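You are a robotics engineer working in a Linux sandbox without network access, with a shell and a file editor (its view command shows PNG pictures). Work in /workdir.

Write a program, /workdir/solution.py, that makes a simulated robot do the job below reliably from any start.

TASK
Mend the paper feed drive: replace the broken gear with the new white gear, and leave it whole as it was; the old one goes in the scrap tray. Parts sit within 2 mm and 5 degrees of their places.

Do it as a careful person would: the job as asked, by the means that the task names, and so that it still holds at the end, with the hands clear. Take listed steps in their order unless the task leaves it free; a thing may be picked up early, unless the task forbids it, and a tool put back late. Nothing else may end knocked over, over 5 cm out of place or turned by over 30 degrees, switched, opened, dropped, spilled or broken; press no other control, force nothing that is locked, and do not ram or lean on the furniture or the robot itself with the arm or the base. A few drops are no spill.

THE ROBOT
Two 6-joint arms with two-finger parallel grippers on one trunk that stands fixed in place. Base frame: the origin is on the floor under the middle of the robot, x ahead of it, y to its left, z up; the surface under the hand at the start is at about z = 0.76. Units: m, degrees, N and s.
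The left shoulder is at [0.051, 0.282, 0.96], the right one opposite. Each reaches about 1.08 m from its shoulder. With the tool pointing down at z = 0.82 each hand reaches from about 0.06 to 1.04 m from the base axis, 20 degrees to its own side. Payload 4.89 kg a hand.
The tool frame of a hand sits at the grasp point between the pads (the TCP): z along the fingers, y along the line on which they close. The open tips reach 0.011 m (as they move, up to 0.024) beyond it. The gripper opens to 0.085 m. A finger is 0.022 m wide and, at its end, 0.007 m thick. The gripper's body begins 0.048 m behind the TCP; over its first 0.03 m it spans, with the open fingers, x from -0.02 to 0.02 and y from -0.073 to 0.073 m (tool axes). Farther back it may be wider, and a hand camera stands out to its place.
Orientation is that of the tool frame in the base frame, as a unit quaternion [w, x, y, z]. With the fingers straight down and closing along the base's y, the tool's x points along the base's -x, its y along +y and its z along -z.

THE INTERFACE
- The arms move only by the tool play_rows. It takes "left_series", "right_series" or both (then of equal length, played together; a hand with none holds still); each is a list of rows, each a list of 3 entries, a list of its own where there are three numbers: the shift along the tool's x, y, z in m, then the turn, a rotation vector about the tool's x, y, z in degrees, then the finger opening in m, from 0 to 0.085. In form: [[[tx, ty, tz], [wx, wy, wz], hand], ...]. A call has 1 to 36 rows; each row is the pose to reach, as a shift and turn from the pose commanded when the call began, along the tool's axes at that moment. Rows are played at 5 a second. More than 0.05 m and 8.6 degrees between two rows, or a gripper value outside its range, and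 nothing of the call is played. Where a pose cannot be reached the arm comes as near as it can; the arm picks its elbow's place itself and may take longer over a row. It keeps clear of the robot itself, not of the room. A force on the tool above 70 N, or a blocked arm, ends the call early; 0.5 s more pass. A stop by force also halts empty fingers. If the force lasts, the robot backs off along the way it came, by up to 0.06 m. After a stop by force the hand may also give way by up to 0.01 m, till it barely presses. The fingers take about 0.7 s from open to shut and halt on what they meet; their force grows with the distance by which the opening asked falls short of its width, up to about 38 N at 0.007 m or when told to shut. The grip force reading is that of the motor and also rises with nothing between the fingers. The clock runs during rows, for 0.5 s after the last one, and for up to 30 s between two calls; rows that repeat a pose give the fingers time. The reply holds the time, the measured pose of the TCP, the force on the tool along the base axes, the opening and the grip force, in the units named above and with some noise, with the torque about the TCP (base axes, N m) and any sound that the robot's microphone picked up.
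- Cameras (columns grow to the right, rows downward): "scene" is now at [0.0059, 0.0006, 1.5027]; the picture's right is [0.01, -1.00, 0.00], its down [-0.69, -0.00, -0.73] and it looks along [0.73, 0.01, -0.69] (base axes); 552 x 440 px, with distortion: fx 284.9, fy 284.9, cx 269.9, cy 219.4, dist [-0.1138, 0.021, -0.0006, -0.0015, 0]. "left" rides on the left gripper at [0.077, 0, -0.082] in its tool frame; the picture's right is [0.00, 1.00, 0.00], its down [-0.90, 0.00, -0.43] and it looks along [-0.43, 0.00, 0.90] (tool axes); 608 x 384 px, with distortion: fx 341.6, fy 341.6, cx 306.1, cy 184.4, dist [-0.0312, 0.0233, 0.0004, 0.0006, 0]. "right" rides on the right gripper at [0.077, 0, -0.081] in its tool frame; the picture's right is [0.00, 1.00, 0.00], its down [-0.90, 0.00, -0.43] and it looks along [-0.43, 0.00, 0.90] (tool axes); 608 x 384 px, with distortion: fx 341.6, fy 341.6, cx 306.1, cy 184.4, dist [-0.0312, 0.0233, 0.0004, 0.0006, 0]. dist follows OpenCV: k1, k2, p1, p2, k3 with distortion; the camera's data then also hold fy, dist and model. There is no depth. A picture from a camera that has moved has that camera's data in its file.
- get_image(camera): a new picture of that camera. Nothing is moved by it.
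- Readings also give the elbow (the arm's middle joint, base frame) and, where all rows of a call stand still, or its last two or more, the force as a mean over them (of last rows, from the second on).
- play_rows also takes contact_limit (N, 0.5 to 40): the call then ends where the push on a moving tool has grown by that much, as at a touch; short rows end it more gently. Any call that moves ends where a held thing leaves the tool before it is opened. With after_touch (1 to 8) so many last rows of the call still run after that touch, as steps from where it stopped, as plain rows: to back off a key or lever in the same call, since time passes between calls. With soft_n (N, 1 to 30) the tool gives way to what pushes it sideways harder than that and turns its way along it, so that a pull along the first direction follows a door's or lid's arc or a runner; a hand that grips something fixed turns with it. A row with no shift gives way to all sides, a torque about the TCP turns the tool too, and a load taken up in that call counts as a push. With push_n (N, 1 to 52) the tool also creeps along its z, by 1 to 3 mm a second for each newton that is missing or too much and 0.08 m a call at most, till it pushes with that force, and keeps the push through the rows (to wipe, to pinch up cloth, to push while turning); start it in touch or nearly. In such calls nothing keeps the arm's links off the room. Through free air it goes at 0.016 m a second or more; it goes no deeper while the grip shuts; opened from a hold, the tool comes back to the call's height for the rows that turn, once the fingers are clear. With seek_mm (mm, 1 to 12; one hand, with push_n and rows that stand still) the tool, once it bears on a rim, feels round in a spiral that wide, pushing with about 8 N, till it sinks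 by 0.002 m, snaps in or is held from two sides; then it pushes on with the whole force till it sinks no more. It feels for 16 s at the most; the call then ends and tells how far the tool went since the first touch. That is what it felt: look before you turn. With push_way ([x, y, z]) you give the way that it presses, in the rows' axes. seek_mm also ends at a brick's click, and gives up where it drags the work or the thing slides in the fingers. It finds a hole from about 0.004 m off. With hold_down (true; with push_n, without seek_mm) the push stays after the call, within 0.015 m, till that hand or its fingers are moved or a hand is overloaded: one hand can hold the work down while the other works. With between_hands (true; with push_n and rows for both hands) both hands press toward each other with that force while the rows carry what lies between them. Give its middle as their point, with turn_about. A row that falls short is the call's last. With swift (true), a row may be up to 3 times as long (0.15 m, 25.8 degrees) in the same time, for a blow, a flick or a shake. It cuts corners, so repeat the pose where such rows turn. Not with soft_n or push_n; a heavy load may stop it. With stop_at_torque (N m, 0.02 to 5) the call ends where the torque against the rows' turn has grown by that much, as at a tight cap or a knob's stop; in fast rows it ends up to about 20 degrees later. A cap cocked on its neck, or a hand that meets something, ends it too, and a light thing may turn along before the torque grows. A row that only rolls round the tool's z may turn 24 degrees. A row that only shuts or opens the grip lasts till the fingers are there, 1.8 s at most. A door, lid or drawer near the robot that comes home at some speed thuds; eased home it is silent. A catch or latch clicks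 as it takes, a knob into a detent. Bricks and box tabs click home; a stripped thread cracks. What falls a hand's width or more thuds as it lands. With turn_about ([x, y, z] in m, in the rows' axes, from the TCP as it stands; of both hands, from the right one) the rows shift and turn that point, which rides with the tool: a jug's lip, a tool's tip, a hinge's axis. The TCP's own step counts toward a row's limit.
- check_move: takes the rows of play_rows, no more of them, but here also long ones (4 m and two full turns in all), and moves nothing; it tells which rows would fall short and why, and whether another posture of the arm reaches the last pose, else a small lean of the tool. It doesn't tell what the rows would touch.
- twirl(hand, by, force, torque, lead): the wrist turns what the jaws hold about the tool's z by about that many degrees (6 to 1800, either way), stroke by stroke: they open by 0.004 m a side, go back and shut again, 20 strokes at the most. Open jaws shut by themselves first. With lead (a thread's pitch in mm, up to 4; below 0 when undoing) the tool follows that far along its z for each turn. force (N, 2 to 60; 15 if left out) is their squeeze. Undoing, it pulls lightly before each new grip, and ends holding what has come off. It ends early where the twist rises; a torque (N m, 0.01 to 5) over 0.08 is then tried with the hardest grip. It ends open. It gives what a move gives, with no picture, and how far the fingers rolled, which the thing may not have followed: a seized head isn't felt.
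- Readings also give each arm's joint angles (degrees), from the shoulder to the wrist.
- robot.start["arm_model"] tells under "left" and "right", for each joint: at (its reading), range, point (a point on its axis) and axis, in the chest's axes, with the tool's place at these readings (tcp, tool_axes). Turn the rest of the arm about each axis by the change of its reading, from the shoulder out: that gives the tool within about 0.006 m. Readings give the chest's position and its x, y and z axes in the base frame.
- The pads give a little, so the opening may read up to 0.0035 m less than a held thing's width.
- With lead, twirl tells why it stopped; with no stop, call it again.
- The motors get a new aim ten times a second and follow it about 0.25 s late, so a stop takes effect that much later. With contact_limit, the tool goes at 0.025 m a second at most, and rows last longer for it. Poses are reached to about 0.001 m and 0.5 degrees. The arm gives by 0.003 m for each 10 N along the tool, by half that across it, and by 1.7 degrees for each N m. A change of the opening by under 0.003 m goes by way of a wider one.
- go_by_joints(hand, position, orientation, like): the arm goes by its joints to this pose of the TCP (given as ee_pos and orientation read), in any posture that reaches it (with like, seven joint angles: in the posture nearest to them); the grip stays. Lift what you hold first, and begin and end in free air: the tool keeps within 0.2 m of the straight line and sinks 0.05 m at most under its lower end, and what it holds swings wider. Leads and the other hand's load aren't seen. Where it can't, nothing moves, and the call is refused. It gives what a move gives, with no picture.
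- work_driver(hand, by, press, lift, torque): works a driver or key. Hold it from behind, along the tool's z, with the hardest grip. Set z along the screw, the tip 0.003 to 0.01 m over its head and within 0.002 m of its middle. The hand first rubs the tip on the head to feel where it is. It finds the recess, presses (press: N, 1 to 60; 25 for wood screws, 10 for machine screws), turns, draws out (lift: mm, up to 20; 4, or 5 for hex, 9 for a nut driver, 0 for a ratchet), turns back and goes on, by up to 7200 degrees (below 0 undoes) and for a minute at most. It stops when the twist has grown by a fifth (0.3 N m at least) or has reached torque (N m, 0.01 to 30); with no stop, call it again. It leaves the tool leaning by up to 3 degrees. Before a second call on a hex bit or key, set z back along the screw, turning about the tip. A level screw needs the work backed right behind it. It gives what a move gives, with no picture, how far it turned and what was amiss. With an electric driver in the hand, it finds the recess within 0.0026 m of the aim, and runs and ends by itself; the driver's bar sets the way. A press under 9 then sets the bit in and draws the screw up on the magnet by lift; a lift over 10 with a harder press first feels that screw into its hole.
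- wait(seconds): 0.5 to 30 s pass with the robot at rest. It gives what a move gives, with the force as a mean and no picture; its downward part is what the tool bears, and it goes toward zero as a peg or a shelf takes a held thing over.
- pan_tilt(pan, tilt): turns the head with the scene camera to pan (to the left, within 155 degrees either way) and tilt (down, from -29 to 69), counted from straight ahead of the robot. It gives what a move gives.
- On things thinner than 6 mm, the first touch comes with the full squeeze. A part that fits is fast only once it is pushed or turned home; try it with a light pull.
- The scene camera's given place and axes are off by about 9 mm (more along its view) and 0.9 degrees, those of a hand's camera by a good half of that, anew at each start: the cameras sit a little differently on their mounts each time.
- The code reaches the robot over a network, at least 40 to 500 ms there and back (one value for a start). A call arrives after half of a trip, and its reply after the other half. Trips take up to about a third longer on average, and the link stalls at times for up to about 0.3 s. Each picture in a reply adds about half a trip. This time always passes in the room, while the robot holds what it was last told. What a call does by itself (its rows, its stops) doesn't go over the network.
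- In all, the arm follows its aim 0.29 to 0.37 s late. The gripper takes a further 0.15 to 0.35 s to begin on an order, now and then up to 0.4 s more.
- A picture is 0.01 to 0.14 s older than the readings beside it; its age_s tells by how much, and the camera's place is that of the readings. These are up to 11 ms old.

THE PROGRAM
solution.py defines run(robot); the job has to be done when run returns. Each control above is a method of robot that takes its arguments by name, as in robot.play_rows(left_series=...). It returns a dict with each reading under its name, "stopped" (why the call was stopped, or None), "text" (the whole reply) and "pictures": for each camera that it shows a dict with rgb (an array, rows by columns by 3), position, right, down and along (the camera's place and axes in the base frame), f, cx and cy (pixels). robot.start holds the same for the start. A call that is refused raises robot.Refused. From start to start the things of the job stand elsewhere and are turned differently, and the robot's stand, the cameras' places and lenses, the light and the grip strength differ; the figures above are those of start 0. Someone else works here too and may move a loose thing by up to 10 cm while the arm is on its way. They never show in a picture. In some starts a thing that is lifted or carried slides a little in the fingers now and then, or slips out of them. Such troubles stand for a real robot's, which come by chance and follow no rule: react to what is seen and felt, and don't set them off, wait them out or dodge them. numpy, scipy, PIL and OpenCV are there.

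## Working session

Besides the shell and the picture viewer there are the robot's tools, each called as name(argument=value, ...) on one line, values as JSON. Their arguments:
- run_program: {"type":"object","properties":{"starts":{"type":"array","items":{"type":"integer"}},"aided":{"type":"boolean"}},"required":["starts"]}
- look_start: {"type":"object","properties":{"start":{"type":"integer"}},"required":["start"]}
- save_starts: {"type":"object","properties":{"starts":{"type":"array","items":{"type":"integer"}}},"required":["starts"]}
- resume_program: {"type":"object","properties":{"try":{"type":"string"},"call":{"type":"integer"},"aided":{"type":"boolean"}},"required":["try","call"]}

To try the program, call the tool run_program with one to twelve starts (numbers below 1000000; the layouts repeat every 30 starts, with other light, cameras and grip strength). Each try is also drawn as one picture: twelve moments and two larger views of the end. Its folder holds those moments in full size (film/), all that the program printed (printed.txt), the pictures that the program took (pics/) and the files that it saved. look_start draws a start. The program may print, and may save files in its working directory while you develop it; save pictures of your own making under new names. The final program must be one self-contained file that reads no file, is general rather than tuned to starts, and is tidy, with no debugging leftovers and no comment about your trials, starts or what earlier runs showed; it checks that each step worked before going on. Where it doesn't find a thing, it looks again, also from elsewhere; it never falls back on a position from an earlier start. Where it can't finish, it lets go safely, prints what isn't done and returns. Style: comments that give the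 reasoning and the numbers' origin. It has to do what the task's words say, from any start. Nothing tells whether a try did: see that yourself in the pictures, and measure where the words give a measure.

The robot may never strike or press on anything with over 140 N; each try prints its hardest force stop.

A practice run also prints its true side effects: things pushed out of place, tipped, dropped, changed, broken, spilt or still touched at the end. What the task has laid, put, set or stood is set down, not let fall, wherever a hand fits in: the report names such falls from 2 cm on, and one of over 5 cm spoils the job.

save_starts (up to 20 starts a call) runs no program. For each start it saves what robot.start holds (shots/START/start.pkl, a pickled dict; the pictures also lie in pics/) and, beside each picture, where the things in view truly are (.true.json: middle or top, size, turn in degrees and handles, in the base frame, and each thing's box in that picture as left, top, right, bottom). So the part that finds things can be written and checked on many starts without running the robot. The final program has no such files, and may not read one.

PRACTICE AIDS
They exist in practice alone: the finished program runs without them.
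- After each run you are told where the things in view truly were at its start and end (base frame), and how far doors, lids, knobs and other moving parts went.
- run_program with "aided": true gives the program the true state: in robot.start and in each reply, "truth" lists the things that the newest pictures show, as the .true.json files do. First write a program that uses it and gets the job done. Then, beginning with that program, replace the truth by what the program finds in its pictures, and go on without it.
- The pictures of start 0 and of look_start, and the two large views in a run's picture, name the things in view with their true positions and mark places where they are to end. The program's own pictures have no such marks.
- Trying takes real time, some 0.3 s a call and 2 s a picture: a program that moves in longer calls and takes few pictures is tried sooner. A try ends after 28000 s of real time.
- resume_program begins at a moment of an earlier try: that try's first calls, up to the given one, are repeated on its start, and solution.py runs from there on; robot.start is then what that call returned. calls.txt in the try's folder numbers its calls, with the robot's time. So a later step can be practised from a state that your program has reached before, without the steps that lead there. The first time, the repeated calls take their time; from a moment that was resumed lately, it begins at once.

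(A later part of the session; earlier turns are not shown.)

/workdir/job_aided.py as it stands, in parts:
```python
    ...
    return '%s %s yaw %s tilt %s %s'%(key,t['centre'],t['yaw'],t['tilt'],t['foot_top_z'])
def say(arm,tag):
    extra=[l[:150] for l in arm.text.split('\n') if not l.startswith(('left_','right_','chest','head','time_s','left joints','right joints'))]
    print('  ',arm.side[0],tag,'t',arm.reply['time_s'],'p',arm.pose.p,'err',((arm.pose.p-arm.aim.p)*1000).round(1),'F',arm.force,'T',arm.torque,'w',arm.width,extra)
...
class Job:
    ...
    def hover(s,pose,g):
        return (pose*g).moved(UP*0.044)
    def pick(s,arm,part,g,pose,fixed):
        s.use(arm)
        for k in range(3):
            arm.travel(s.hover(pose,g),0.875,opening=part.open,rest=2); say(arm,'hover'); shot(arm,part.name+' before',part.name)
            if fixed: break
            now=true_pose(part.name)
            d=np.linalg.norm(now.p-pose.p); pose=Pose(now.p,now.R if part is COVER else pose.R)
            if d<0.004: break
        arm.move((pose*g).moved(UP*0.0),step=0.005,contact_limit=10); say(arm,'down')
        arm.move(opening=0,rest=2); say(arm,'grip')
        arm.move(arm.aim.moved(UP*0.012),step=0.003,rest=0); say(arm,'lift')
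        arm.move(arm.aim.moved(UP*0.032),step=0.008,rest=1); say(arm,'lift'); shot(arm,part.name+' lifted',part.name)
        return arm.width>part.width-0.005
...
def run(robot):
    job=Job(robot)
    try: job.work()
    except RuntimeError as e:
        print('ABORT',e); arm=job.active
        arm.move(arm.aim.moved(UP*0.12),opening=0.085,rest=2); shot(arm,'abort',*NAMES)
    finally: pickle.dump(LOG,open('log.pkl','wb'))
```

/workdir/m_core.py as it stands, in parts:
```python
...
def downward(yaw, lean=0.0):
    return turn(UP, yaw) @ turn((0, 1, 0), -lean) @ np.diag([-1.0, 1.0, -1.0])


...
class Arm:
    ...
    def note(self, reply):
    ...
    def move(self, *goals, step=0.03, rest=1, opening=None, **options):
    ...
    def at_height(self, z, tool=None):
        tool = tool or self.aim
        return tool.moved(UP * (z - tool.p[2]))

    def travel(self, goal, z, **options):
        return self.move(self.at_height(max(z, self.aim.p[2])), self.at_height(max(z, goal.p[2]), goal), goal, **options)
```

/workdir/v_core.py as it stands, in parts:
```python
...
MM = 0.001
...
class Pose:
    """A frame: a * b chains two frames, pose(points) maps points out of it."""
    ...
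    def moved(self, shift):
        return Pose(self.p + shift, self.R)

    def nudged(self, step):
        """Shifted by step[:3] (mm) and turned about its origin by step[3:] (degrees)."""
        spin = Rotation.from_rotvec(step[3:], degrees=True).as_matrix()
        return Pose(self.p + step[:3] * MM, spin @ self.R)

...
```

run_program(starts=[1,2], aided=true)

```text
start 1: the program ran to its end; ended at 210 s after 113 calls; force stops 0; side effects: none; picture: runs/011_start1/film.png
truly, at the start (base frame, m): black gear middle [0.74, 0.143, 0.81], turned -90.0 degrees; white gear middle [0.669, 0.334, 0.777], turned -68.0 degrees; blue gear middle [0.74, 0.088, 0.816], turned -90.0 degrees; clear gear cover middle [0.74, 0.12, 0.82], turned -90.0 degrees; broken gear middle [0.74, 0.116, 0.814], turned -90.0 degrees; scrap tray top [0.647, -0.141, 0.764], turned -112.0 degrees; scrap tray middle [0.647, -0.141, 0.772], turned -112.0 degrees; gear peg board middle [0.69, 0.383, 0.768], turned -68.0 degrees; leaflet middle [0.934, 0.281, 0.893], turned -92.0 degrees; printer module middle [0.858, -0.219, 0.779], turned 88.0 degrees; small module board middle [0.877, -0.219, 0.786], turned 88.0 degrees
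truly, at the end (base frame, m): black gear middle [0.74, 0.143, 0.81], turned -90.0 degrees; white gear middle [0.74, 0.116, 0.814], turned -68.0 degrees; blue gear middle [0.74, 0.088, 0.816], turned -91.0 degrees; clear gear cover middle [0.74, 0.12, 0.82], turned -90.0 degrees; broken gear middle [0.648, -0.14, 0.775], turned -112.0 degrees; scrap tray top [0.647, -0.141, 0.764], turned -112.0 degrees; leaflet middle [0.934, 0.281, 0.893], turned -92.0 degrees; gear peg board middle [0.69, 0.383, 0.768], turned -67.0 degrees; scrap tray middle [0.647, -0.141, 0.772], turned -112.0 degrees; printer module middle [0.858, -0.219, 0.779], turned 88.0 degrees; printer module middle [0.926, -0.22, 0.779], turned 89.0 degrees; small module board middle [0.945, -0.221, 0.786], turned 89.0 degrees; green module tray middle [1.13, 0.03, 0.769], turned -90.0 degrees; tested printer module middle [1.142, 0.03, 0.78], turned -92.0 degrees; printer module middle [0.993, -0.219, 0.779], turned 90.0 degrees
[0.02 0.02 0.01] w 0.044 ['the left tool went since the first touch: [0.0003, 0.0003, -0.0003]', 'stopped in row 4 (left hand): it sank and bears again, or is held from two sides; the commanded pose is now the measured one']
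      off [0.2 1.2 0.7]
   l seat t 176.9 p [0.7403 0.0886 0.8268] err [ 0.1 -0.1  3.7] F [-4.6  1.3  6.8] T [0.02 0.02 0.03] w 0.044 []
      off [0.3 1.1 0.7]
   l open t 179.0 p [0.7402 0.0887 0.8268] err [0.  0.  3.7] F [-0.2 -0.6 -0.1] T [0.02 0.   0.01] w 0.0576 []
       blue after blue [0.74, 0.088, 0.816] yaw -91.0 tilt 0 [0.803, 0.83]  in hand [-0.6 -0.4 66.8]
PLAN cover back
   l hover t 184.5 p [0.6133 0.1186 0.8246] err [-0.7 -1.4 -0.7] F [ 0.9 -0.2  0.2] T [-0.02 -0.05 -0.03] w 0.077 []
       cover before cover [0.614, 0.12, 0.778] yaw -90.0 tilt 0 [0.76, 0.795]  in hand [ 1.4  0.9 64.6]
   l down t 187.7 p [0.6153 0.1202 0.7824] err [1.3 0.2 1.1] F [-0.2  0.   0.2] T [ 0.03  0.01 -0.01] w 0.077 []
   l grip t 189.7 p [0.6151 0.1202 0.7824] err [1.1 0.2 1.1] F [-0.9  0.4  2.8] T [ 0.05 -0.07  0.  ] w 0.0545 []
   l lift t 191.6 p [0.6154 0.1205 0.7927] err [ 1.4  0.5 -0.6] F [-0.2 -0.3 -0.5] T [0. 0. 0.] w 0.0545 []
   l lift t 193.6 p [0.6144 0.1188 0.8253] err [ 0.4 -1.2 -0. ] F [ 1.1  0.  -0.1] T [-0.02  0.    0.01] w 0.0545 []
       cover lifted cover [0.614, 0.118, 0.821] yaw -90.0 tilt 0 [0.803, 0.838]  in hand [-0.8 -0.3 22.3]
   l carry t 196.8 p [0.7408 0.1188 0.8617] err [ 0.8 -1.2 -1.6] F [ 0.3  0.  -0.3] T [-0.01  0.01 -0.03] w 0.0545 []
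       cover carried cover [0.741, 0.118, 0.857] yaw -90.0 tilt 0 [0.839, 0.875]  in hand [-0.8  0.3 22.7]
   l ready t 199.5 p [0.7401 0.1202 0.8359] err [ 0.1  0.2 -0.8] F [-0.7 -0.7 -1.1] T [-0.02  0.04 -0.02] w 0.0545 []
       cover ready cover [0.74, 0.12, 0.831] yaw -90.0 tilt 0 [0.813, 0.849]  in hand [-0.2 -0.  22.9]
   l seat t 203.2 p [0.7401 0.1201 0.8247] err [0.1 0.1 5. ] F [-5.7  3.9 10.6] T [-0.01  0.09  0.02] w 0.0545 ['heard: snap']
      off [ 0.1  0.1 -0. ]
   l open t 205.3 p [0.74   0.1202 0.8247] err [0.  0.2 5. ] F [-0.3  0.5  0. ] T [ 0.02  0.03 -0.01] w 0.0765 []
       cover after cover [0.74, 0.12, 0.82] yaw -90.0 tilt 0 [0.802, 0.838]  in hand [-0.5 -1.  63.2]
       end cover [0.74, 0.12, 0.82] yaw -90.0 tilt 0 [0.802, 0.838]  in hand [  0.9  -1.1 112.8]
       end blue [0.74, 0.088, 0.816] yaw -91.0 tilt 0 [0.803, 0.83]  in hand [-31.1  -1.  111.8]
       end new [0.74, 0.116, 0.814] yaw -68.0 tilt 0 [0.803, 0.825]  in hand [ -3.1  -1.1 111.8]

start 2: the program ran to its end; ended at 213 s after 120 calls; force stops 0; side effects: none; picture: runs/011_start2/film.png
truly, at the start (base frame, m): black gear middle [0.84, -0.007, 0.81], turned -90.0 degrees; white gear middle [0.74, 0.186, 0.777], turned -78.0 degrees; blue gear middle [0.84, -0.062, 0.816], turned -90.0 degrees; clear gear cover middle [0.84, -0.03, 0.82], turned -90.0 degrees; broken gear middle [0.84, -0.034, 0.814], turned -90.0 degrees; scrap tray top [0.786, -0.324, 0.764], turned -109.0 degrees; gear peg board middle [0.769, 0.231, 0.768], turned -78.0 degrees; scrap tray middle [0.786, -0.324, 0.772], turned -109.0 degrees
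truly, at the end (base frame, m): black gear middle [0.84, -0.007, 0.81], turned -90.0 degrees; white gear middle [0.84, -0.033, 0.814], turned -78.0 degrees; blue gear middle [0.84, -0.063, 0.816], turned -90.0 degrees; clear gear cover middle [0.84, -0.03, 0.82], turned -90.0 degrees; broken gear middle [0.786, -0.323, 0.775], turned -109.0 degrees; scrap tray top [0.786, -0.324, 0.764], turned -109.0 degrees; leaflet middle [1.031, 0.128, 0.893], turned -97.0 degrees; gear peg board middle [0.77, 0.231, 0.768], turned -77.0 degrees; scrap tray middle [0.786, -0.324, 0.772], turned -109.0 degrees; printer module middle [0.958, -0.369, 0.779], turned 88.0 degrees; printer module middle [1.026, -0.37, 0.779], turned 89.0 degrees; green module tray middle [1.23, -0.12, 0.769], turned -90.0 degrees; tested printer module middle [1.242, -0.12, 0.78], turned -92.0 degrees; printer module middle [1.093, -0.369, 0.779], turned 90.0 degrees
-0.0007, 0.0015, -0.03]', 'stopped in row 4 (left hand): it sank and bears again, or is held from two sides; the commanded pose is now the measured one']
      off [-0.2  1.7 -1.1]
   l seat t 179.6 p [ 0.8402 -0.0593  0.8266] err [ 0.4 -0.1  1.9] F [-1.8  0.1  3.8] T [ 0.01  0.03 -0.03] w 0.0441 []
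      off [ 0.2  1.6 -1.1]
   l open t 181.8 p [ 0.8402 -0.0593  0.8266] err [ 0.4 -0.1  1.9] F [ 0.3 -0.1 -0.4] T [ 0.02  0.   -0.01] w 0.0576 []
       blue after blue [0.84, -0.063, 0.816] yaw -90.0 tilt 0 [0.803, 0.83]  in hand [ 7.9 -0.8 68.6]
PLAN cover back
   l hover t 187.4 p [ 0.7154 -0.0286  0.8258] err [ 1.4  1.4 -0.4] F [ 0.7  0.5 -0.4] T [0.02 0.01 0.  ] w 0.0766 []
       cover before cover [0.714, -0.03, 0.778] yaw -90.0 tilt 0 [0.76, 0.795]  in hand [ 4.4 -1.4 65.7]
   l down t 190.5 p [ 0.7144 -0.0304  0.7814] err [ 0.4 -0.4 -0.8] F [ 0.5  0.2 -0.1] T [ 0.    0.01 -0.02] w 0.0766 []
   l grip t 192.9 p [ 0.7145 -0.0303  0.7816] err [ 0.5 -0.3 -0.6] F [-0.3 -0.2  0.6] T [-0.04 -0.06  0.  ] w 0.0544 []
   l lift t 194.7 p [ 0.7143 -0.0305  0.7935] err [ 0.3 -0.5 -0.7] F [-0.9 -0.3 -0.2] T [0.   0.02 0.  ] w 0.0544 []
   l lift t 196.8 p [ 0.7138 -0.0301  0.8265] err [-0.2 -0.1  0.3] F [-0.3 -0.5 -0.9] T [ 0.03 -0.03  0.  ] w 0.0544 []
       cover lifted cover [0.714, -0.029, 0.822] yaw -90.0 tilt 0 [0.804, 0.84]  in hand [ 3.1  0.2 22.3]
   l carry t 199.9 p [ 0.8424 -0.0307  0.8637] err [ 2.4 -0.7 -0.5] F [-0.3  0.4 -0.9] T [ 0.01  0.01 -0.02] w 0.0544 []
       cover carried cover [0.842, -0.03, 0.86] yaw -90.0 tilt 0 [0.842, 0.877]  in hand [ 2.6 -0.4 21.6]
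   l ready t 202.6 p [ 0.8395 -0.0294  0.8378] err [-0.5  0.6  1.6] F [-0.3 -0.2  0.4] T [-0.01 -0.02  0.03] w 0.0544 []
       cover ready cover [0.839, -0.029, 0.834] yaw -90.0 tilt 0 [0.816, 0.852]  in hand [ 2.3 -0.5 21.7]
   l seat t 206.3 p [ 0.8403 -0.0309  0.824 ] err [ 0.3 -0.9  4.8] F [-0.2 -2.9  7.9] T [0.03 0.14 0.03] w 0.0544 ['heard: snap']
      off [ 0.3 -0.9 -0.2]
   l open t 208.5 p [ 0.8403 -0.0309  0.824 ] err [ 0.3 -0.9  4.8] F [-0.1  0.2  0. ] T [-0.02  0.    0.  ] w 0.0766 []
       cover after cover [0.84, -0.03, 0.82] yaw -90.0 tilt 0 [0.802, 0.838]  in hand [ 5.6 -1.1 62. ]
       end cover [0.84, -0.03, 0.82] yaw -90.0 tilt 0 [0.802, 0.838]  in hand [  9.7   0.3 112.1]
       end blue [0.84, -0.063, 0.816] yaw -90.0 tilt 0 [0.803, 0.83]  in hand [-23.2   0.3 114. ]
       end new [0.84, -0.033, 0.814] yaw -78.0 tilt 0 [0.803, 0.825]  in hand [  6.6   0.3 111.4]
```

```bash
cd /workdir; cut -c1-330 runs/011_start2/printed.txt | grep -v "^   l \(lift\|open\|hover\)"
```

```text
cover [0.84, -0.03, 0.82] yaw -90.0 tilt 0 [0.802, 0.838]
blue [0.84, -0.062, 0.816] yaw -90.0 tilt 0 [0.803, 0.83]
old [0.84, -0.034, 0.814] yaw -90.0 tilt 0 [0.803, 0.825]
new [0.74, 0.186, 0.777] yaw -78.0 tilt 0 [0.766, 0.788]
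board [0.769, 0.231, 0.768] yaw -78.0 tilt 0 [0.76, 0.776]
tray [0.786, -0.324, 0.772] yaw -109.0 tilt 0 [0.76, 0.784]
black [0.84, -0.007, 0.81] yaw -90.0 tilt 0 [0.803, 0.817]
PLAN cover left lean 5 [ 0.84  -0.03   0.802] 0 -> [ 0.715 -0.03   0.76 ] 0
   l cal 0 0 t 10.6 p [ 0.8283 -0.0304  0.9009] err [-2.6 -0.4  0.4] F [ 0.6  0.  -0.3] T [ 0.01 -0.01 -0.04] w 0.0852 []
   l cal -45 0 t 13.3 p [ 0.8357 -0.0261  0.892 ] err [-0.9  0.5  0.5] F [-0.5  0.   0.1] T [ 0.   -0.03  0.  ] w 0.0852 []
   l cal -90 5 t 16.1 p [ 0.8401 -0.0184  0.8911] err [ 0.1 -1.   0.4] F [0.1 0.6 1. ] T [-0.01  0.04  0.01] w 0.0852 []
no view -125
       cover before cover [0.84, -0.03, 0.82] yaw -90.0 tilt 0 [0.802, 0.838]  in hand [ 6.1 -0.  66.9]
   l down t 21.7 p [ 0.84   -0.0304  0.825 ] err [ 0.  -0.4  0.8] F [0.4 0.8 0.5] T [ 0.01  0.02 -0.01] w 0.0764 []
   l grip t 23.7 p [ 0.84   -0.0303  0.8252] err [ 0.  -0.3  1. ] F [-0.3 -0.1 -0.5] T [-0.03 -0.01 -0.01] w 0.0544 []
       cover lifted cover [0.84, -0.031, 0.863] yaw -90.0 tilt 0 [0.846, 0.881]  in hand [ 1.8 -0.2 22.8]
   l carry t 30.7 p [ 0.7142 -0.0298  0.8232] err [-0.8  0.2  1. ] F [0.4 0.  0. ] T [-0.01 -0.01 -0.01] w 0.0544 []
       cover carried cover [0.714, -0.03, 0.818] yaw -90.0 tilt 0 [0.8, 0.836]  in hand [ 1.8 -0.2 23.1]
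   l touch t 35.4 p [ 0.7146 -0.0298  0.7832] err [0. 0. 0.] F [-0.6  0.   0.7] T [-0.06  0.02 -0.01] w 0.0544 ["stopped in row 11 (left hand): the force on the tool changed by as much as was asked; the commanded pose now lies on the row's line, as far along as t"]
       cover after cover [0.714, -0.03, 0.778] yaw -90.0 tilt 0 [0.76, 0.795]  in hand [ 6.8 -0.9 68.5]
PLAN blue left lean 10 [ 0.84   -0.0625  0.803 ] 0 -> [0.8141 0.2017 0.766 ] 0
       blue before blue [0.84, -0.062, 0.816] yaw -90.0 tilt 0 [0.803, 0.83]  in hand [11.9  0.1 67.9]
   l down t 45.9 p [ 0.8398 -0.0608  0.8281] err [-0.2  0.1  0.4] F [-0.2  0.2  0.1] T [ 0.01  0.01 -0.02] w 0.0569 []
   l grip t 47.9 p [ 0.84   -0.0607  0.8281] err [0.  0.2 0.4] F [-0.4  0.   0.1] T [0.01 0.02 0.02] w 0.0438 []
       blue lifted blue [0.84, -0.063, 0.861] yaw -90.0 tilt 1 [0.847, 0.875]  in hand [ 3.  -0.1 25.7]
   l carry t 55.7 p [0.8163 0.2038 0.8332] err [ 2.2  0.4 -1.5] F [ 0.5  0.  -0.8] T [-0.01 -0.02  0.  ] w 0.0438 []
       blue carried blue [0.816, 0.202, 0.822] yaw -90.0 tilt 1 [0.808, 0.835]  in hand [ 2.6 -0.4 25.1]
   l ready t 60.6 p [0.8148 0.2028 0.8033] err [ 0.7 -0.6 -0.4] F [ 0.8  0.5 -1.2] T [-0.01 -0.02  0.  ] w 0.0438 []
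       blue ready blue [0.815, 0.201, 0.792] yaw -90.0 tilt 1 [0.778, 0.806]  in hand [ 2.6  0.1 25.2]
   l enter t 63.5 p [0.8144 0.2039 0.7921] err [ 0.8  0.2 -0.6] F [-0.1 -1.2 -0.2] T [-0.05 -0.02  0.02] w 0.0438 []
      off [0.3 0.5 1.4]
   l seat t 64.9 p [0.8142 0.204  0.7911] err [0.6 0.3 3.4] F [ 1.6 -1.7  6. ] T [-0.06 -0.07 -0.01] w 0.0438 []
      off [0.1 0.6 0.4]
       blue after blue [0.814, 0.202, 0.779] yaw -90.0 tilt 0 [0.766, 0.793]  in hand [11.6  0.3 66.9]
PLAN old right lean 0 [ 0.84   -0.0338  0.803 ] 0 -> [ 0.786 -0.324  0.764] -19
   r cal 0 0 t 78.1 p [ 0.8317 -0.0278  0.9045] err [0.8 2.2 4. ] F [-0.3  0.5  0.3] T [ 0.01  0.   -0.03] w 0.0852 []
   r cal -45 0 t 80.8 p [ 0.8384 -0.0283  0.8914] err [ 1.8  5.1 -0.1] F [0.5 0.1 0.5] T [ 0.02 -0.02  0.02] w 0.0852 []
   r cal -90 0 t 83.5 p [ 0.8412 -0.0287  0.8925] err [1.2 6.1 1. ] F [ 0.1  0.1 -0.6] T [0.01 0.   0.02] w 0.0852 []
   r cal -125 0 t 86.1 p [ 0.845  -0.0286  0.8929] err [2.2 5.3 1.4] F [ 1.6 -0.9 -0.3] T [ 0.    0.01 -0.03] w 0.0852 []
   r hover t 89.6 p [ 0.8417 -0.0277  0.8724] err [1.7 6.1 1.5] F [ 0.9  0.5 -0.5] T [-0.04  0.02 -0.01] w 0.0528 []
       old before old [0.84, -0.034, 0.814] yaw -90.0 tilt 0 [0.803, 0.825]  in hand [ 6.3  1.5 69.4]
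   r down t 92.7 p [ 0.8418 -0.0278  0.8283] err [1.8 6.  1.4] F [-0.8  0.5 -0.9] T [ 0.01  0.02 -0.01] w 0.0528 []
   r grip t 94.5 p [ 0.8402 -0.0277  0.8286] err [0.2 6.1 1.7] F [-2.8  0.   0.9] T [-0.02  0.08 -0.05] w 0.0394 []
   r lift t 96.3 p [ 0.8402 -0.0278  0.8388] err [ 0.2  6.  -0.1] F [-2.  -0.4 -1.4] T [ 0.05  0.06 -0.05] w 0.0394 []
   r lift t 98.3 p [ 0.842  -0.0285  0.8724] err [2.  5.3 1.5] F [ 0.3 -0.8 -0.2] T [-0.02  0.01  0.01] w 0.0394 []
       old lifted old [0.842, -0.034, 0.858] yaw -90.0 tilt 1 [0.847, 0.869]  in hand [ 5.5  0.1 25.4]
   r carry t 102.4 p [ 0.788  -0.3176  0.834 ] err [2.  6.4 2.1] F [-0.3  0.2 -0.8] T [ 0.03 -0.04  0.01] w 0.0394 []
       old carried old [0.786, -0.323, 0.82] yaw -109.0 tilt 1 [0.808, 0.831]  in hand [ 5.7  0.1 26. ]
   r touch t 108.5 p [ 0.7876 -0.3179  0.7892] err [0. 0. 0.] F [0.  0.  0.5] T [-0.02  0.02 -0.03] w 0.0394 ["stopped in row 11 (right hand): the force on the tool changed by as much as was asked; the commanded pose now lies on the row's line, as far along as "]
   r open t 110.4 p [ 0.7876 -0.3179  0.7892] err [0. 0. 0.] F [ 0.6 -0.1 -0.8] T [-0.01 -0.02  0.03] w 0.0521 []
       old after old [0.786, -0.323, 0.775] yaw -109.0 tilt 0 [0.764, 0.786]  in hand [ 4.8 -1.8 71.5]
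PLAN new right lean 5 [0.74  0.186 0.766] 0 -> [ 0.84   -0.0338  0.803 ] 0
   r hover t 118.5 p [0.7386 0.1833 0.8358] err [-1.4 -1.3  1.1] F [-0.2  0.2  0.2] T [-0.02  0.    0.  ] w 0.0521 []
       new before new [0.74, 0.186, 0.777] yaw -78.0 tilt 0 [0.766, 0.788]  in hand [ 3.5 -1.5 69.8]
   r down t 121.6 p [0.7407 0.1849 0.792 ] err [0.7 0.3 1.3] F [-0.2 -0.5  0.3] T [ 0.    0.02 -0.01] w 0.0521 []
   r grip t 123.6 p [0.7407 0.1849 0.7923] err [0.7 0.3 1.6] F [-0.3  0.6  0.3] T [-0.01  0.   -0.04] w 0.0382 []
   r lift t 125.5 p [0.7408 0.1843 0.8053] err [ 0.8 -0.3  2.6] F [0.4 0.2 0.8] T [ 0.01  0.01 -0.01] w 0.0382 []
   r lift t 127.5 p [0.7418 0.1836 0.8361] err [ 1.8 -1.   1.4] F [ 0.5  0.3 -0.5] T [-0.02  0.    0.03] w 0.0382 []
       new lifted new [0.742, 0.185, 0.821] yaw -78.0 tilt 1 [0.81, 0.832]  in hand [ 0.9 -0.2 26.1]
   r carry t 131.4 p [ 0.8393 -0.0385  0.8729] err [-0.7 -3.3  1.2] F [-0.2  0.3 -0.2] T [0.04 0.   0.03] w 0.0382 []
       new carried new [0.839, -0.037, 0.857] yaw -78.0 tilt 1 [0.846, 0.869]  in hand [ 0.9  0.3 26.9]
   r ready t 134.7 p [ 0.8406 -0.0365  0.8587] err [ 0.6 -1.3  1.3] F [-0.2  0.1 -0.4] T [-0.01  0.   -0.02] w 0.0382 []
       new ready new [0.841, -0.035, 0.843] yaw -78.0 tilt 1 [0.832, 0.855]  in hand [ 0.9 -0.4 26.7]
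   r enter t 137.6 p [ 0.8397 -0.0349  0.8484] err [ 0.1 -0.7  2. ] F [ 2.4 -1.7  0. ] T [-0.05 -0.03  0.02] w 0.0382 []
      off [-0.3  0.3 18.5]
   r seat t 140.0 p [ 0.8402 -0.0349  0.8294] err [ 0.6 -0.7  2.5] F [-1.  -3.4  1.9] T [-0.04  0.02 -0.02] w 0.0382 []
      off [ 0.2  0.3 -0.5]
   r open t 142.3 p [ 0.8401 -0.035   0.8294] err [ 0.5 -0.8  2.5] F [0.  0.1 0.6] T [ 0.    0.03 -0.03] w 0.0527 []
       new after new [0.84, -0.033, 0.814] yaw -78.0 tilt 0 [0.803, 0.825]  in hand [ 4.1 -0.1 70.1]
PLAN blue back
       blue before blue [0.815, 0.203, 0.779] yaw -90.0 tilt 0 [0.766, 0.793]  in hand [ 8.2 -0.7 66.6]
   l down t 157.7 p [0.8171 0.2057 0.7879] err [ 2.1  1.1 -2.8] F [-0.8 -0.2 -0.4] T [0.02 0.03 0.  ] w 0.0574 []
   l grip t 160.3 p [0.8174 0.2059 0.7896] err [ 2.4  1.3 -1.1] F [-1.  -0.1  4.9] T [-0.02  0.    0.  ] w 0.0441 []
       blue lifted blue [0.815, 0.203, 0.822] yaw -90.0 tilt 0 [0.808, 0.836]  in hand [ 1.3 -0.5 24.5]
   l carry t 168.1 p [ 0.8436 -0.0614  0.8702] err [ 3.6 -0.5 -1.5] F [-0.4 -1.2  0. ] T [-0.01  0.02 -0.02] w 0.0441 []
       blue carried blue [0.844, -0.065, 0.86] yaw -90.0 tilt 0 [0.846, 0.874]  in hand [ 0.6  0.4 24.5]
   l ready t 171.4 p [ 0.8405 -0.0608  0.8586] err [ 0.5  0.1 -2.1] F [-0.5 -0.2 -0.6] T [-0.02 -0.03 -0.03] w 0.0441 []
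       blue ready blue [0.84, -0.064, 0.848] yaw -90.0 tilt 0 [0.835, 0.862]  in hand [ 0.9 -0.5 23.8]
   l enter t 173.4 p [ 0.8404 -0.0606  0.8568] err [0. 0. 0.] F [-0.3 -0.5  0.7] T [0.02 0.02 0.  ] w 0.0441 ["stopped in row 5 (left hand): the force on the tool changed by as much as was asked; the commanded pose now lies on the row's line, as far along as th"]
      off [ 0.4  0.3 29.1]
   l SEEK t 178.4 p [ 0.8398 -0.0592  0.8266] err [0. 0. 0.] F [ 0.2 -0.4  0.9] T [0.   0.   0.01] w 0.0441 ['the left tool went since the first touch: [-0.0007, 0.0015, -0.03]', 'stopped in row 4 (left hand): it sank and bears again, or is held from two sides; the commanded pose is now the measured one']
      off [-0.2  1.7 -1.1]
   l seat t 179.6 p [ 0.8402 -0.0593  0.8266] err [ 0.4 -0.1  1.9] F [-1.8  0.1  3.8] T [ 0.01  0.03 -0.03] w 0.0441 []
      off [ 0.2  1.6 -1.1]
       blue after blue [0.84, -0.063, 0.816] yaw -90.0 tilt 0 [0.803, 0.83]  in hand [ 7.9 -0.8 68.6]
PLAN cover back
       cover before cover [0.714, -0.03, 0.778] yaw -90.0 tilt 0 [0.76, 0.795]  in hand [ 4.4 -1.4 65.7]
   l down t 190.5 p [ 0.7144 -0.0304  0.7814] err [ 0.4 -0.4 -0.8] F [ 0.5  0.2 -0.1] T [ 0.    0.01 -0.02] w 0.0766 []
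   l grip t 192.9 p [ 0.7145 -0.0303  0.7816] err [ 0.5 -0.3 -0.6] F [-0.3 -0.2  0.6] T [-0.04 -0.06  0.  ] w 0.0544 []
       cover lifted cover [0.714, -0.029, 0.822] yaw -90.0 tilt 0 [0.804, 0.84]  in hand [ 3.1  0.2 22.3]
   l carry t 199.9 p [ 0.8424 -0.0307  0.8637] err [ 2.4 -0.7 -0.5] F [-0.3  0.4 -0.9] T [ 0.01  0.01 -0.02] w 0.0544 []
       cover carried cover [0.842, -0.03, 0.86] yaw -90.0 tilt 0 [0.842, 0.877]  in hand [ 2.6 -0.4 21.6]
   l ready t 202.6 p [ 0.8395 -0.0294  0.8378] err [-0.5  0.6  1.6] F [-0.3 -0.2  0.4] T [-0.01 -0.02  0.03] w 0.0544 []
       cover ready cover [0.839, -0.029, 0.834] yaw -90.0 tilt 0 [0.816, 0.852]  in hand [ 2.3 -0.5 21.7]
   l seat t 206.3 p [ 0.8403 -0.0309  0.824 ] err [ 0.3 -0.9  4.8] F [-0.2 -2.9  7.9] T [0.03 0.14 0.03] w 0.0544 ['heard: snap']
      off [ 0.3 -0.9 -0.2]
       cover after cover [0.84, -0.03, 0.82] yaw -90.0 tilt 0 [0.802, 0.838]  in hand [ 5.6 -1.1 62. ]
       end cover [0.84, -0.03, 0.82] yaw -90.0 tilt 0 [0.802, 0.838]  in hand [  9.7   0.3 112.1]
       end blue [0.84, -0.063, 0.816] yaw -90.0 tilt 0 [0.803, 0.83]  in hand [-23.2   0.3 114. ]
       end new [0.84, -0.033, 0.814] yaw -78.0 tilt 0 [0.803, 0.825]  in hand [  6.6   0.3 111.4]
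```

```bash
cd /workdir && head -12 runs/011_start2/calls.txt | cut -c1-250; python - <<'E'
import pickle,numpy as np
np.set_printoptions(suppress=True,precision=4)
from scipy.spatial.transform import Rotation as R
for s in range(20):
    d=pickle.load(open(f'shots/{s}/start.pkl','rb')); print(s,d['left_orientation'],d['right_orientation'])
for e in pickle.load(open('runs/011_start2/log.pkl','rb')):
    if e['tag'] in('survey','cal'): print(e['tag'],e['side'],e['p'],R.from_matrix(e['R']@np.diag([-1,1,-1])).as_rotvec(degrees=True))
E
grep -h "stopped in" runs/011_start1/printed.txt | cut -c100-400; sed -n 55,66p runs/011_start2/calls.txt | cut -c1-250
```

```text
1 1.9 s play_rows
2 2.1 s get_image
3 4.5 s play_rows
4 4.7 s get_image
5 7.2 s play_rows
6 10.6 s play_rows
7 10.8 s get_image
8 13.3 s play_rows
9 13.5 s get_image
10 16.1 s play_rows
11 16.2 s get_image
12 18.6 s play_rows
0 [0.0, 0.0, 1.0, 0.0] [0.0, 0.0, 1.0, 0.0]
1 [0.0, 0.0, 1.0, 0.0] [0.0, 0.0, 1.0, 0.0]
2 [0.0, 0.0, 1.0, 0.0] [0.0, 0.0, 1.0, 0.0]
3 [0.0, 0.0, 1.0, 0.0] [0.0, 0.0, 1.0, 0.0]
4 [0.0, 0.0, 1.0, 0.0] [0.0, 0.0, 1.0, 0.001]
5 [0.0, 0.0, 1.0, 0.0] [0.001, 0.0, 1.0, -0.002]
6 [0.0, 0.0, 1.0, 0.0] [0.0, 0.0, 1.0, 0.0]
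7 [0.0, 0.0, 1.0, 0.0] [0.0, 0.0, 1.0, 0.0]
8 [0.0, 0.0, 1.0, 0.0] [0.0, 0.0, 1.0, 0.0]
9 [0.0, 0.0, 1.0, 0.0] [0.0, 0.0, 1.0, 0.0]
10 [0.0, 0.0, 1.0, 0.0] [0.0, 0.0, 1.0, 0.0]
11 [0.0, 0.0, 1.0, 0.0] [0.0, 0.0, 1.0, 0.0]
12 [0.0, 0.0, 1.0, 0.0] [0.0, 0.0, 1.0, 0.0]
13 [0.0, 0.0, 1.0, 0.0] [0.0, 0.0, 1.0, 0.0]
14 [0.0, 0.0, 1.0, 0.0] [0.0, 0.0, 1.0, 0.0]
15 [0.0, 0.0, 1.0, 0.0] [0.0, 0.0, 1.0, 0.0]
16 [0.0, 0.0, 1.0, 0.0] [0.0, 0.0, 1.0, 0.0]
17 [0.0, 0.0, 1.0, 0.0] [0.0, 0.0, 1.0, 0.0]
18 [0.0, 0.0, 1.0, 0.0] [0.0, 0.0, 1.0, 0.0]
19 [0.0, 0.0, 1.0, 0.0] [0.0, 0.0, 1.0, 0.0]
survey left [0.6195 0.2701 1.101 ] [0. 0. 0.]
survey right [ 0.6213 -0.271   1.1004] [0. 0. 0.]
cal left [ 0.8283 -0.0304  0.9009] [0. 0. 0.]
cal left [ 0.8357 -0.0261  0.892 ] [ -0.1176   0.     -45.0282]
cal left [ 0.8401 -0.0184  0.8911] [ -3.9492  -3.8218 -89.939 ]
cal right [ 0.8317 -0.0278  0.9045] [0. 0. 0.]
cal right [ 0.8384 -0.0283  0.8914] [ 0.1175  0.     44.7727]
cal right [ 0.8412 -0.0287  0.8925] [ 0.1272  0.1272 89.6758]
cal right [ 0.845  -0.0286  0.8929] [  0.       0.1409 124.9738]
w 0.0544 ["stopped in row 11 (left hand): the force on the tool changed by as much as was asked; the commanded pose now lies on the row's line, as far along as t"]
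 ] w 0.0393 ["stopped in row 11 (left hand): the force on the tool changed by as much as was asked; the commanded pose now lies on the row's line, as far along as t"]
 w 0.0393 ["stopped in row 7 (left hand): the force on the tool changed by as much as was asked; the commanded pose now lies on the row's line, as far along as th"]
.0393 ['the left tool went since the first touch: [-0.0005, 0.0004, 0.0]', 'stopped in row 4 (left hand): it sank and bears again, or is held from two sides; the commanded pose is now the measured one']
 w 0.044 ["stopped in row 6 (left hand): the force on the tool changed by as much as was asked; the commanded pose now lies on the row's line, as far along as th"]
.044 ['the left tool went since the first touch: [0.0003, 0.0003, -0.0003]', 'stopped in row 4 (left hand): it sank and bears again, or is held from two sides; the commanded pose is now the measured one']
55 92.7 s play_rows
56 94.5 s play_rows
57 96.3 s play_rows
58 98.3 s play_rows
59 98.5 s get_image
60 102.4 s play_rows
61 102.6 s get_image
62 104.0 s play_rows
63 105.6 s play_rows
64 108.5 s play_rows
65 110.4 s play_rows
66 112.8 s play_rows
```

```bash
cd /workdir && cat > t1.py <<'E'
def run(robot):
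    L,R=Arm(robot,'left'),Arm(robot,'right')
    def rep(a,tag):
        extra=[l[:300] for l in a.text.split('\n') if not l.startswith(('left_','right_','chest','head','time_s','left joints','right joints'))]
        print(a.side[0],tag,a.reply['time_s'],a.pose.p.round(4),'err',((a.pose.p-a.aim.p)*1000).round(1),Rotation.from_matrix(a.pose.R@a.aim.R.T).as_rotvec(degrees=True).round(2),extra)
    for arm in (L,R):
        arm.move(arm.at_height(1.1),Pose((0.62,0.27*arm.sign,1.1),downward(0)),rest=2); rep(arm,'survey')
    R.travel(Pose((0.5,-0.5,1.08),downward(0)),0.95,step=0.045,rest=0,opening=0.085); rep(R,'park')
    for k in range(3):
        L.move(L.aim.moved((0,0.05,0)),rest=1); R.note(L.reply); rep(R,'idle')
    R.move(R.aim.moved((0,0,-0.01)),step=0.002,rest=2); rep(R,'small')
    R.move(Pose((0.83,-0.03,0.9),downward(0)),step=0.04,rest=2); rep(R,'far')
    R.move(R.aim.moved((0,0,0.01)),step=0.002,rest=2); rep(R,'small')
    for k in range(3):
        q=Rotation.from_matrix(R.aim.R).as_quat()
        r=robot.go_by_joints(hand='right',position=R.aim.p.tolist(),orientation=[q[3],*q[:3]],like=R.reply['right_joint angles']); R.note(r); rep(R,'joints')
        R.move(Pose(R.aim.p+(0,0,-0.01),downward(45*k)),step=0.002,rest=2); rep(R,'small')
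        R.move(R.aim.moved((0,0,0.01)),step=0.002,rest=2); rep(R,'small')
    r=robot.get_image(camera='right'); print(r.keys(), r['text'])
E
cat v_core.py m_core.py t1.py > solution.py
```

```text
(no output)
```

run_program(starts=[2], aided=true)

```text
start 2: the program ran to its end; ended at 38 s after 19 calls; force stops 0; side effects: none; picture: runs/012_start2/film.png
truly, at the start (base frame, m): black gear middle [0.84, -0.007, 0.81], turned -90.0 degrees; white gear middle [0.74, 0.186, 0.777], turned -78.0 degrees; blue gear middle [0.84, -0.062, 0.816], turned -90.0 degrees; clear gear cover middle [0.84, -0.03, 0.82], turned -90.0 degrees; broken gear middle [0.84, -0.034, 0.814], turned -90.0 degrees; scrap tray top [0.786, -0.324, 0.764], turned -109.0 degrees; gear peg board middle [0.769, 0.231, 0.768], turned -78.0 degrees; scrap tray middle [0.786, -0.324, 0.772], turned -109.0 degrees
truly, at the end (base frame, m): black gear middle [0.84, -0.007, 0.81], turned -90.0 degrees; white gear middle [0.74, 0.186, 0.777], turned -78.0 degrees; blue gear middle [0.84, -0.062, 0.816], turned -90.0 degrees; clear gear cover middle [0.84, -0.03, 0.82], turned -90.0 degrees; broken gear middle [0.84, -0.034, 0.814], turned -90.0 degrees; leaflet middle [1.031, 0.128, 0.893], turned -97.0 degrees; gear peg board middle [0.769, 0.231, 0.768], turned -78.0 degrees; printer module middle [0.958, -0.369, 0.779], turned 88.0 degrees; printer module middle [1.026, -0.37, 0.779], turned 89.0 degrees; green module tray middle [1.23, -0.12, 0.769], turned -90.0 degrees
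l survey 1.9 [0.6195 0.2699 1.1008] err [-0.5 -0.1  0.8] [0. 0. 0.] []
r survey 4.2 [ 0.6212 -0.2705  1.1003] err [ 1.2 -0.5  0.3] [0. 0. 0.] []
r park 6.6 [ 0.5016 -0.4945  1.0809] err [1.6 5.5 0.9] [ 0.   -0.11  0.  ] []
r idle 8.0 [ 0.5018 -0.4944  1.0808] err [1.8 5.6 0.8] [0. 0. 0.] []
r idle 9.4 [ 0.5018 -0.4944  1.0808] err [1.8 5.6 0.8] [0. 0. 0.] []
r idle 10.8 [ 0.5017 -0.4946  1.0808] err [1.7 5.4 0.8] [0. 0. 0.] []
r small 13.2 [ 0.5003 -0.4999  1.0696] err [ 0.3  0.1 -0.4] [0. 0. 0.] []
r far 17.4 [ 0.8332 -0.0313  0.9016] err [ 3.2 -1.3  1.6] [0. 0. 0.] []
r small 19.8 [ 0.8307 -0.0294  0.9112] err [0.7 0.6 1.2] [0. 0. 0.] []
r joints 20.9 [ 0.8299 -0.0299  0.91  ] err [-0.1  0.1  0. ] [0. 0. 0.] []
r small 23.3 [ 0.8306 -0.0294  0.8995] err [ 0.6  0.6 -0.5] [0. 0. 0.] []
r small 25.7 [ 0.8302 -0.0311  0.9092] err [ 0.2 -1.1 -0.8] [0. 0. 0.] []
r joints 26.7 [ 0.8305 -0.0299  0.9096] err [ 0.5  0.1 -0.4] [0. 0. 0.] []
r small 29.1 [ 0.8299 -0.0304  0.9001] err [-0.1 -0.4  0.1] [-0.04  0.11 -0.08] []
r small 31.5 [ 0.8297 -0.0293  0.9096] err [-0.3  0.7 -0.4] [-0.04  0.11 -0.08] []
r joints 32.5 [ 0.8297 -0.0293  0.9094] err [-0.3  0.7 -0.6] [-0.04  0.11 -0.08] []
r small 35.0 [ 0.8296 -0.0293  0.9001] err [-0.4  0.7  0.1] [-0.08  0.24 -0.16] []
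r small 37.4 [ 0.8296 -0.0297  0.9094] err [-0.4  0.3 -0.6] [-0.08  0.24 -0.32] []
dict_keys(['stopped', 'text', 'taken', 'truth', 'pictures']) taken
```

```bash
cd /workdir && cat runs/012_start2/printed.txt
```

```text
l survey 1.9 [0.6195 0.2699 1.1008] err [-0.5 -0.1  0.8] [0. 0. 0.] []
r survey 4.2 [ 0.6212 -0.2705  1.1003] err [ 1.2 -0.5  0.3] [0. 0. 0.] []
r park 6.6 [ 0.5016 -0.4945  1.0809] err [1.6 5.5 0.9] [ 0.   -0.11  0.  ] []
r idle 8.0 [ 0.5018 -0.4944  1.0808] err [1.8 5.6 0.8] [0. 0. 0.] []
r idle 9.4 [ 0.5018 -0.4944  1.0808] err [1.8 5.6 0.8] [0. 0. 0.] []
r idle 10.8 [ 0.5017 -0.4946  1.0808] err [1.7 5.4 0.8] [0. 0. 0.] []
r small 13.2 [ 0.5003 -0.4999  1.0696] err [ 0.3  0.1 -0.4] [0. 0. 0.] []
r far 17.4 [ 0.8332 -0.0313  0.9016] err [ 3.2 -1.3  1.6] [0. 0. 0.] []
r small 19.8 [ 0.8307 -0.0294  0.9112] err [0.7 0.6 1.2] [0. 0. 0.] []
r joints 20.9 [ 0.8299 -0.0299  0.91  ] err [-0.1  0.1  0. ] [0. 0. 0.] []
r small 23.3 [ 0.8306 -0.0294  0.8995] err [ 0.6  0.6 -0.5] [0. 0. 0.] []
r small 25.7 [ 0.8302 -0.0311  0.9092] err [ 0.2 -1.1 -0.8] [0. 0. 0.] []
r joints 26.7 [ 0.8305 -0.0299  0.9096] err [ 0.5  0.1 -0.4] [0. 0. 0.] []
r small 29.1 [ 0.8299 -0.0304  0.9001] err [-0.1 -0.4  0.1] [-0.04  0.11 -0.08] []
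r small 31.5 [ 0.8297 -0.0293  0.9096] err [-0.3  0.7 -0.4] [-0.04  0.11 -0.08] []
r joints 32.5 [ 0.8297 -0.0293  0.9094] err [-0.3  0.7 -0.6] [-0.04  0.11 -0.08] []
r small 35.0 [ 0.8296 -0.0293  0.9001] err [-0.4  0.7  0.1] [-0.08  0.24 -0.16] []
r small 37.4 [ 0.8296 -0.0297  0.9094] err [-0.4  0.3 -0.6] [-0.08  0.24 -0.32] []
dict_keys(['stopped', 'text', 'taken', 'truth', 'pictures']) taken
```

```bash
cd /workdir && cat >> m_core.py <<'E'

    def align(self, goal, tolerance, tries=3):
        for _ in range(tries):
            error = np.r_[(self.pose.p - goal.p) / MM, Rotation.from_matrix(self.pose.R @ goal.R.T).as_rotvec(degrees=True)]
            if np.linalg.norm(error[:3] * (1, 1, 0.5)) < tolerance / MM and np.linalg.norm(error[3:]) < 0.7:
                break
            self.aim = self.aim.nudged(0.7 * error)
            self.move(goal, step=0.002, rest=1)
E
python - <<'E'
s=open('job_aided.py').read()
s=s.replace("0.95,step=0.045,rest=0,opening=0.085)","0.95,step=0.045,rest=2,opening=0.085)")
s=s.replace("arm.travel(s.hover(pose,g),0.875,opening=part.open,rest=2); say","arm.travel(s.hover(pose,g),0.875,opening=part.open,rest=2); arm.align(arm.aim,0.002); say")
s=s.replace("step=0.005,contact_limit=10); say(arm,'down')","step=0.005,contact_limit=10); say(arm,'down'); arm.align(pose*g,0.0013); say(arm,'aligned')")
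s=s.replace("l[:150] for","l[:90] for")
s=s.replace("""    finally: pickle""","""    finally:
        import os
        pickle""")
s=s.replace("def say(arm,tag):","EV=[]\ndef say(arm,tag):")
open('job_aided.py','w').write(s)
E
cat v_core.py m_core.py job_aided.py > solution.py && python -c "import solution"
```

```text
(no output)
```

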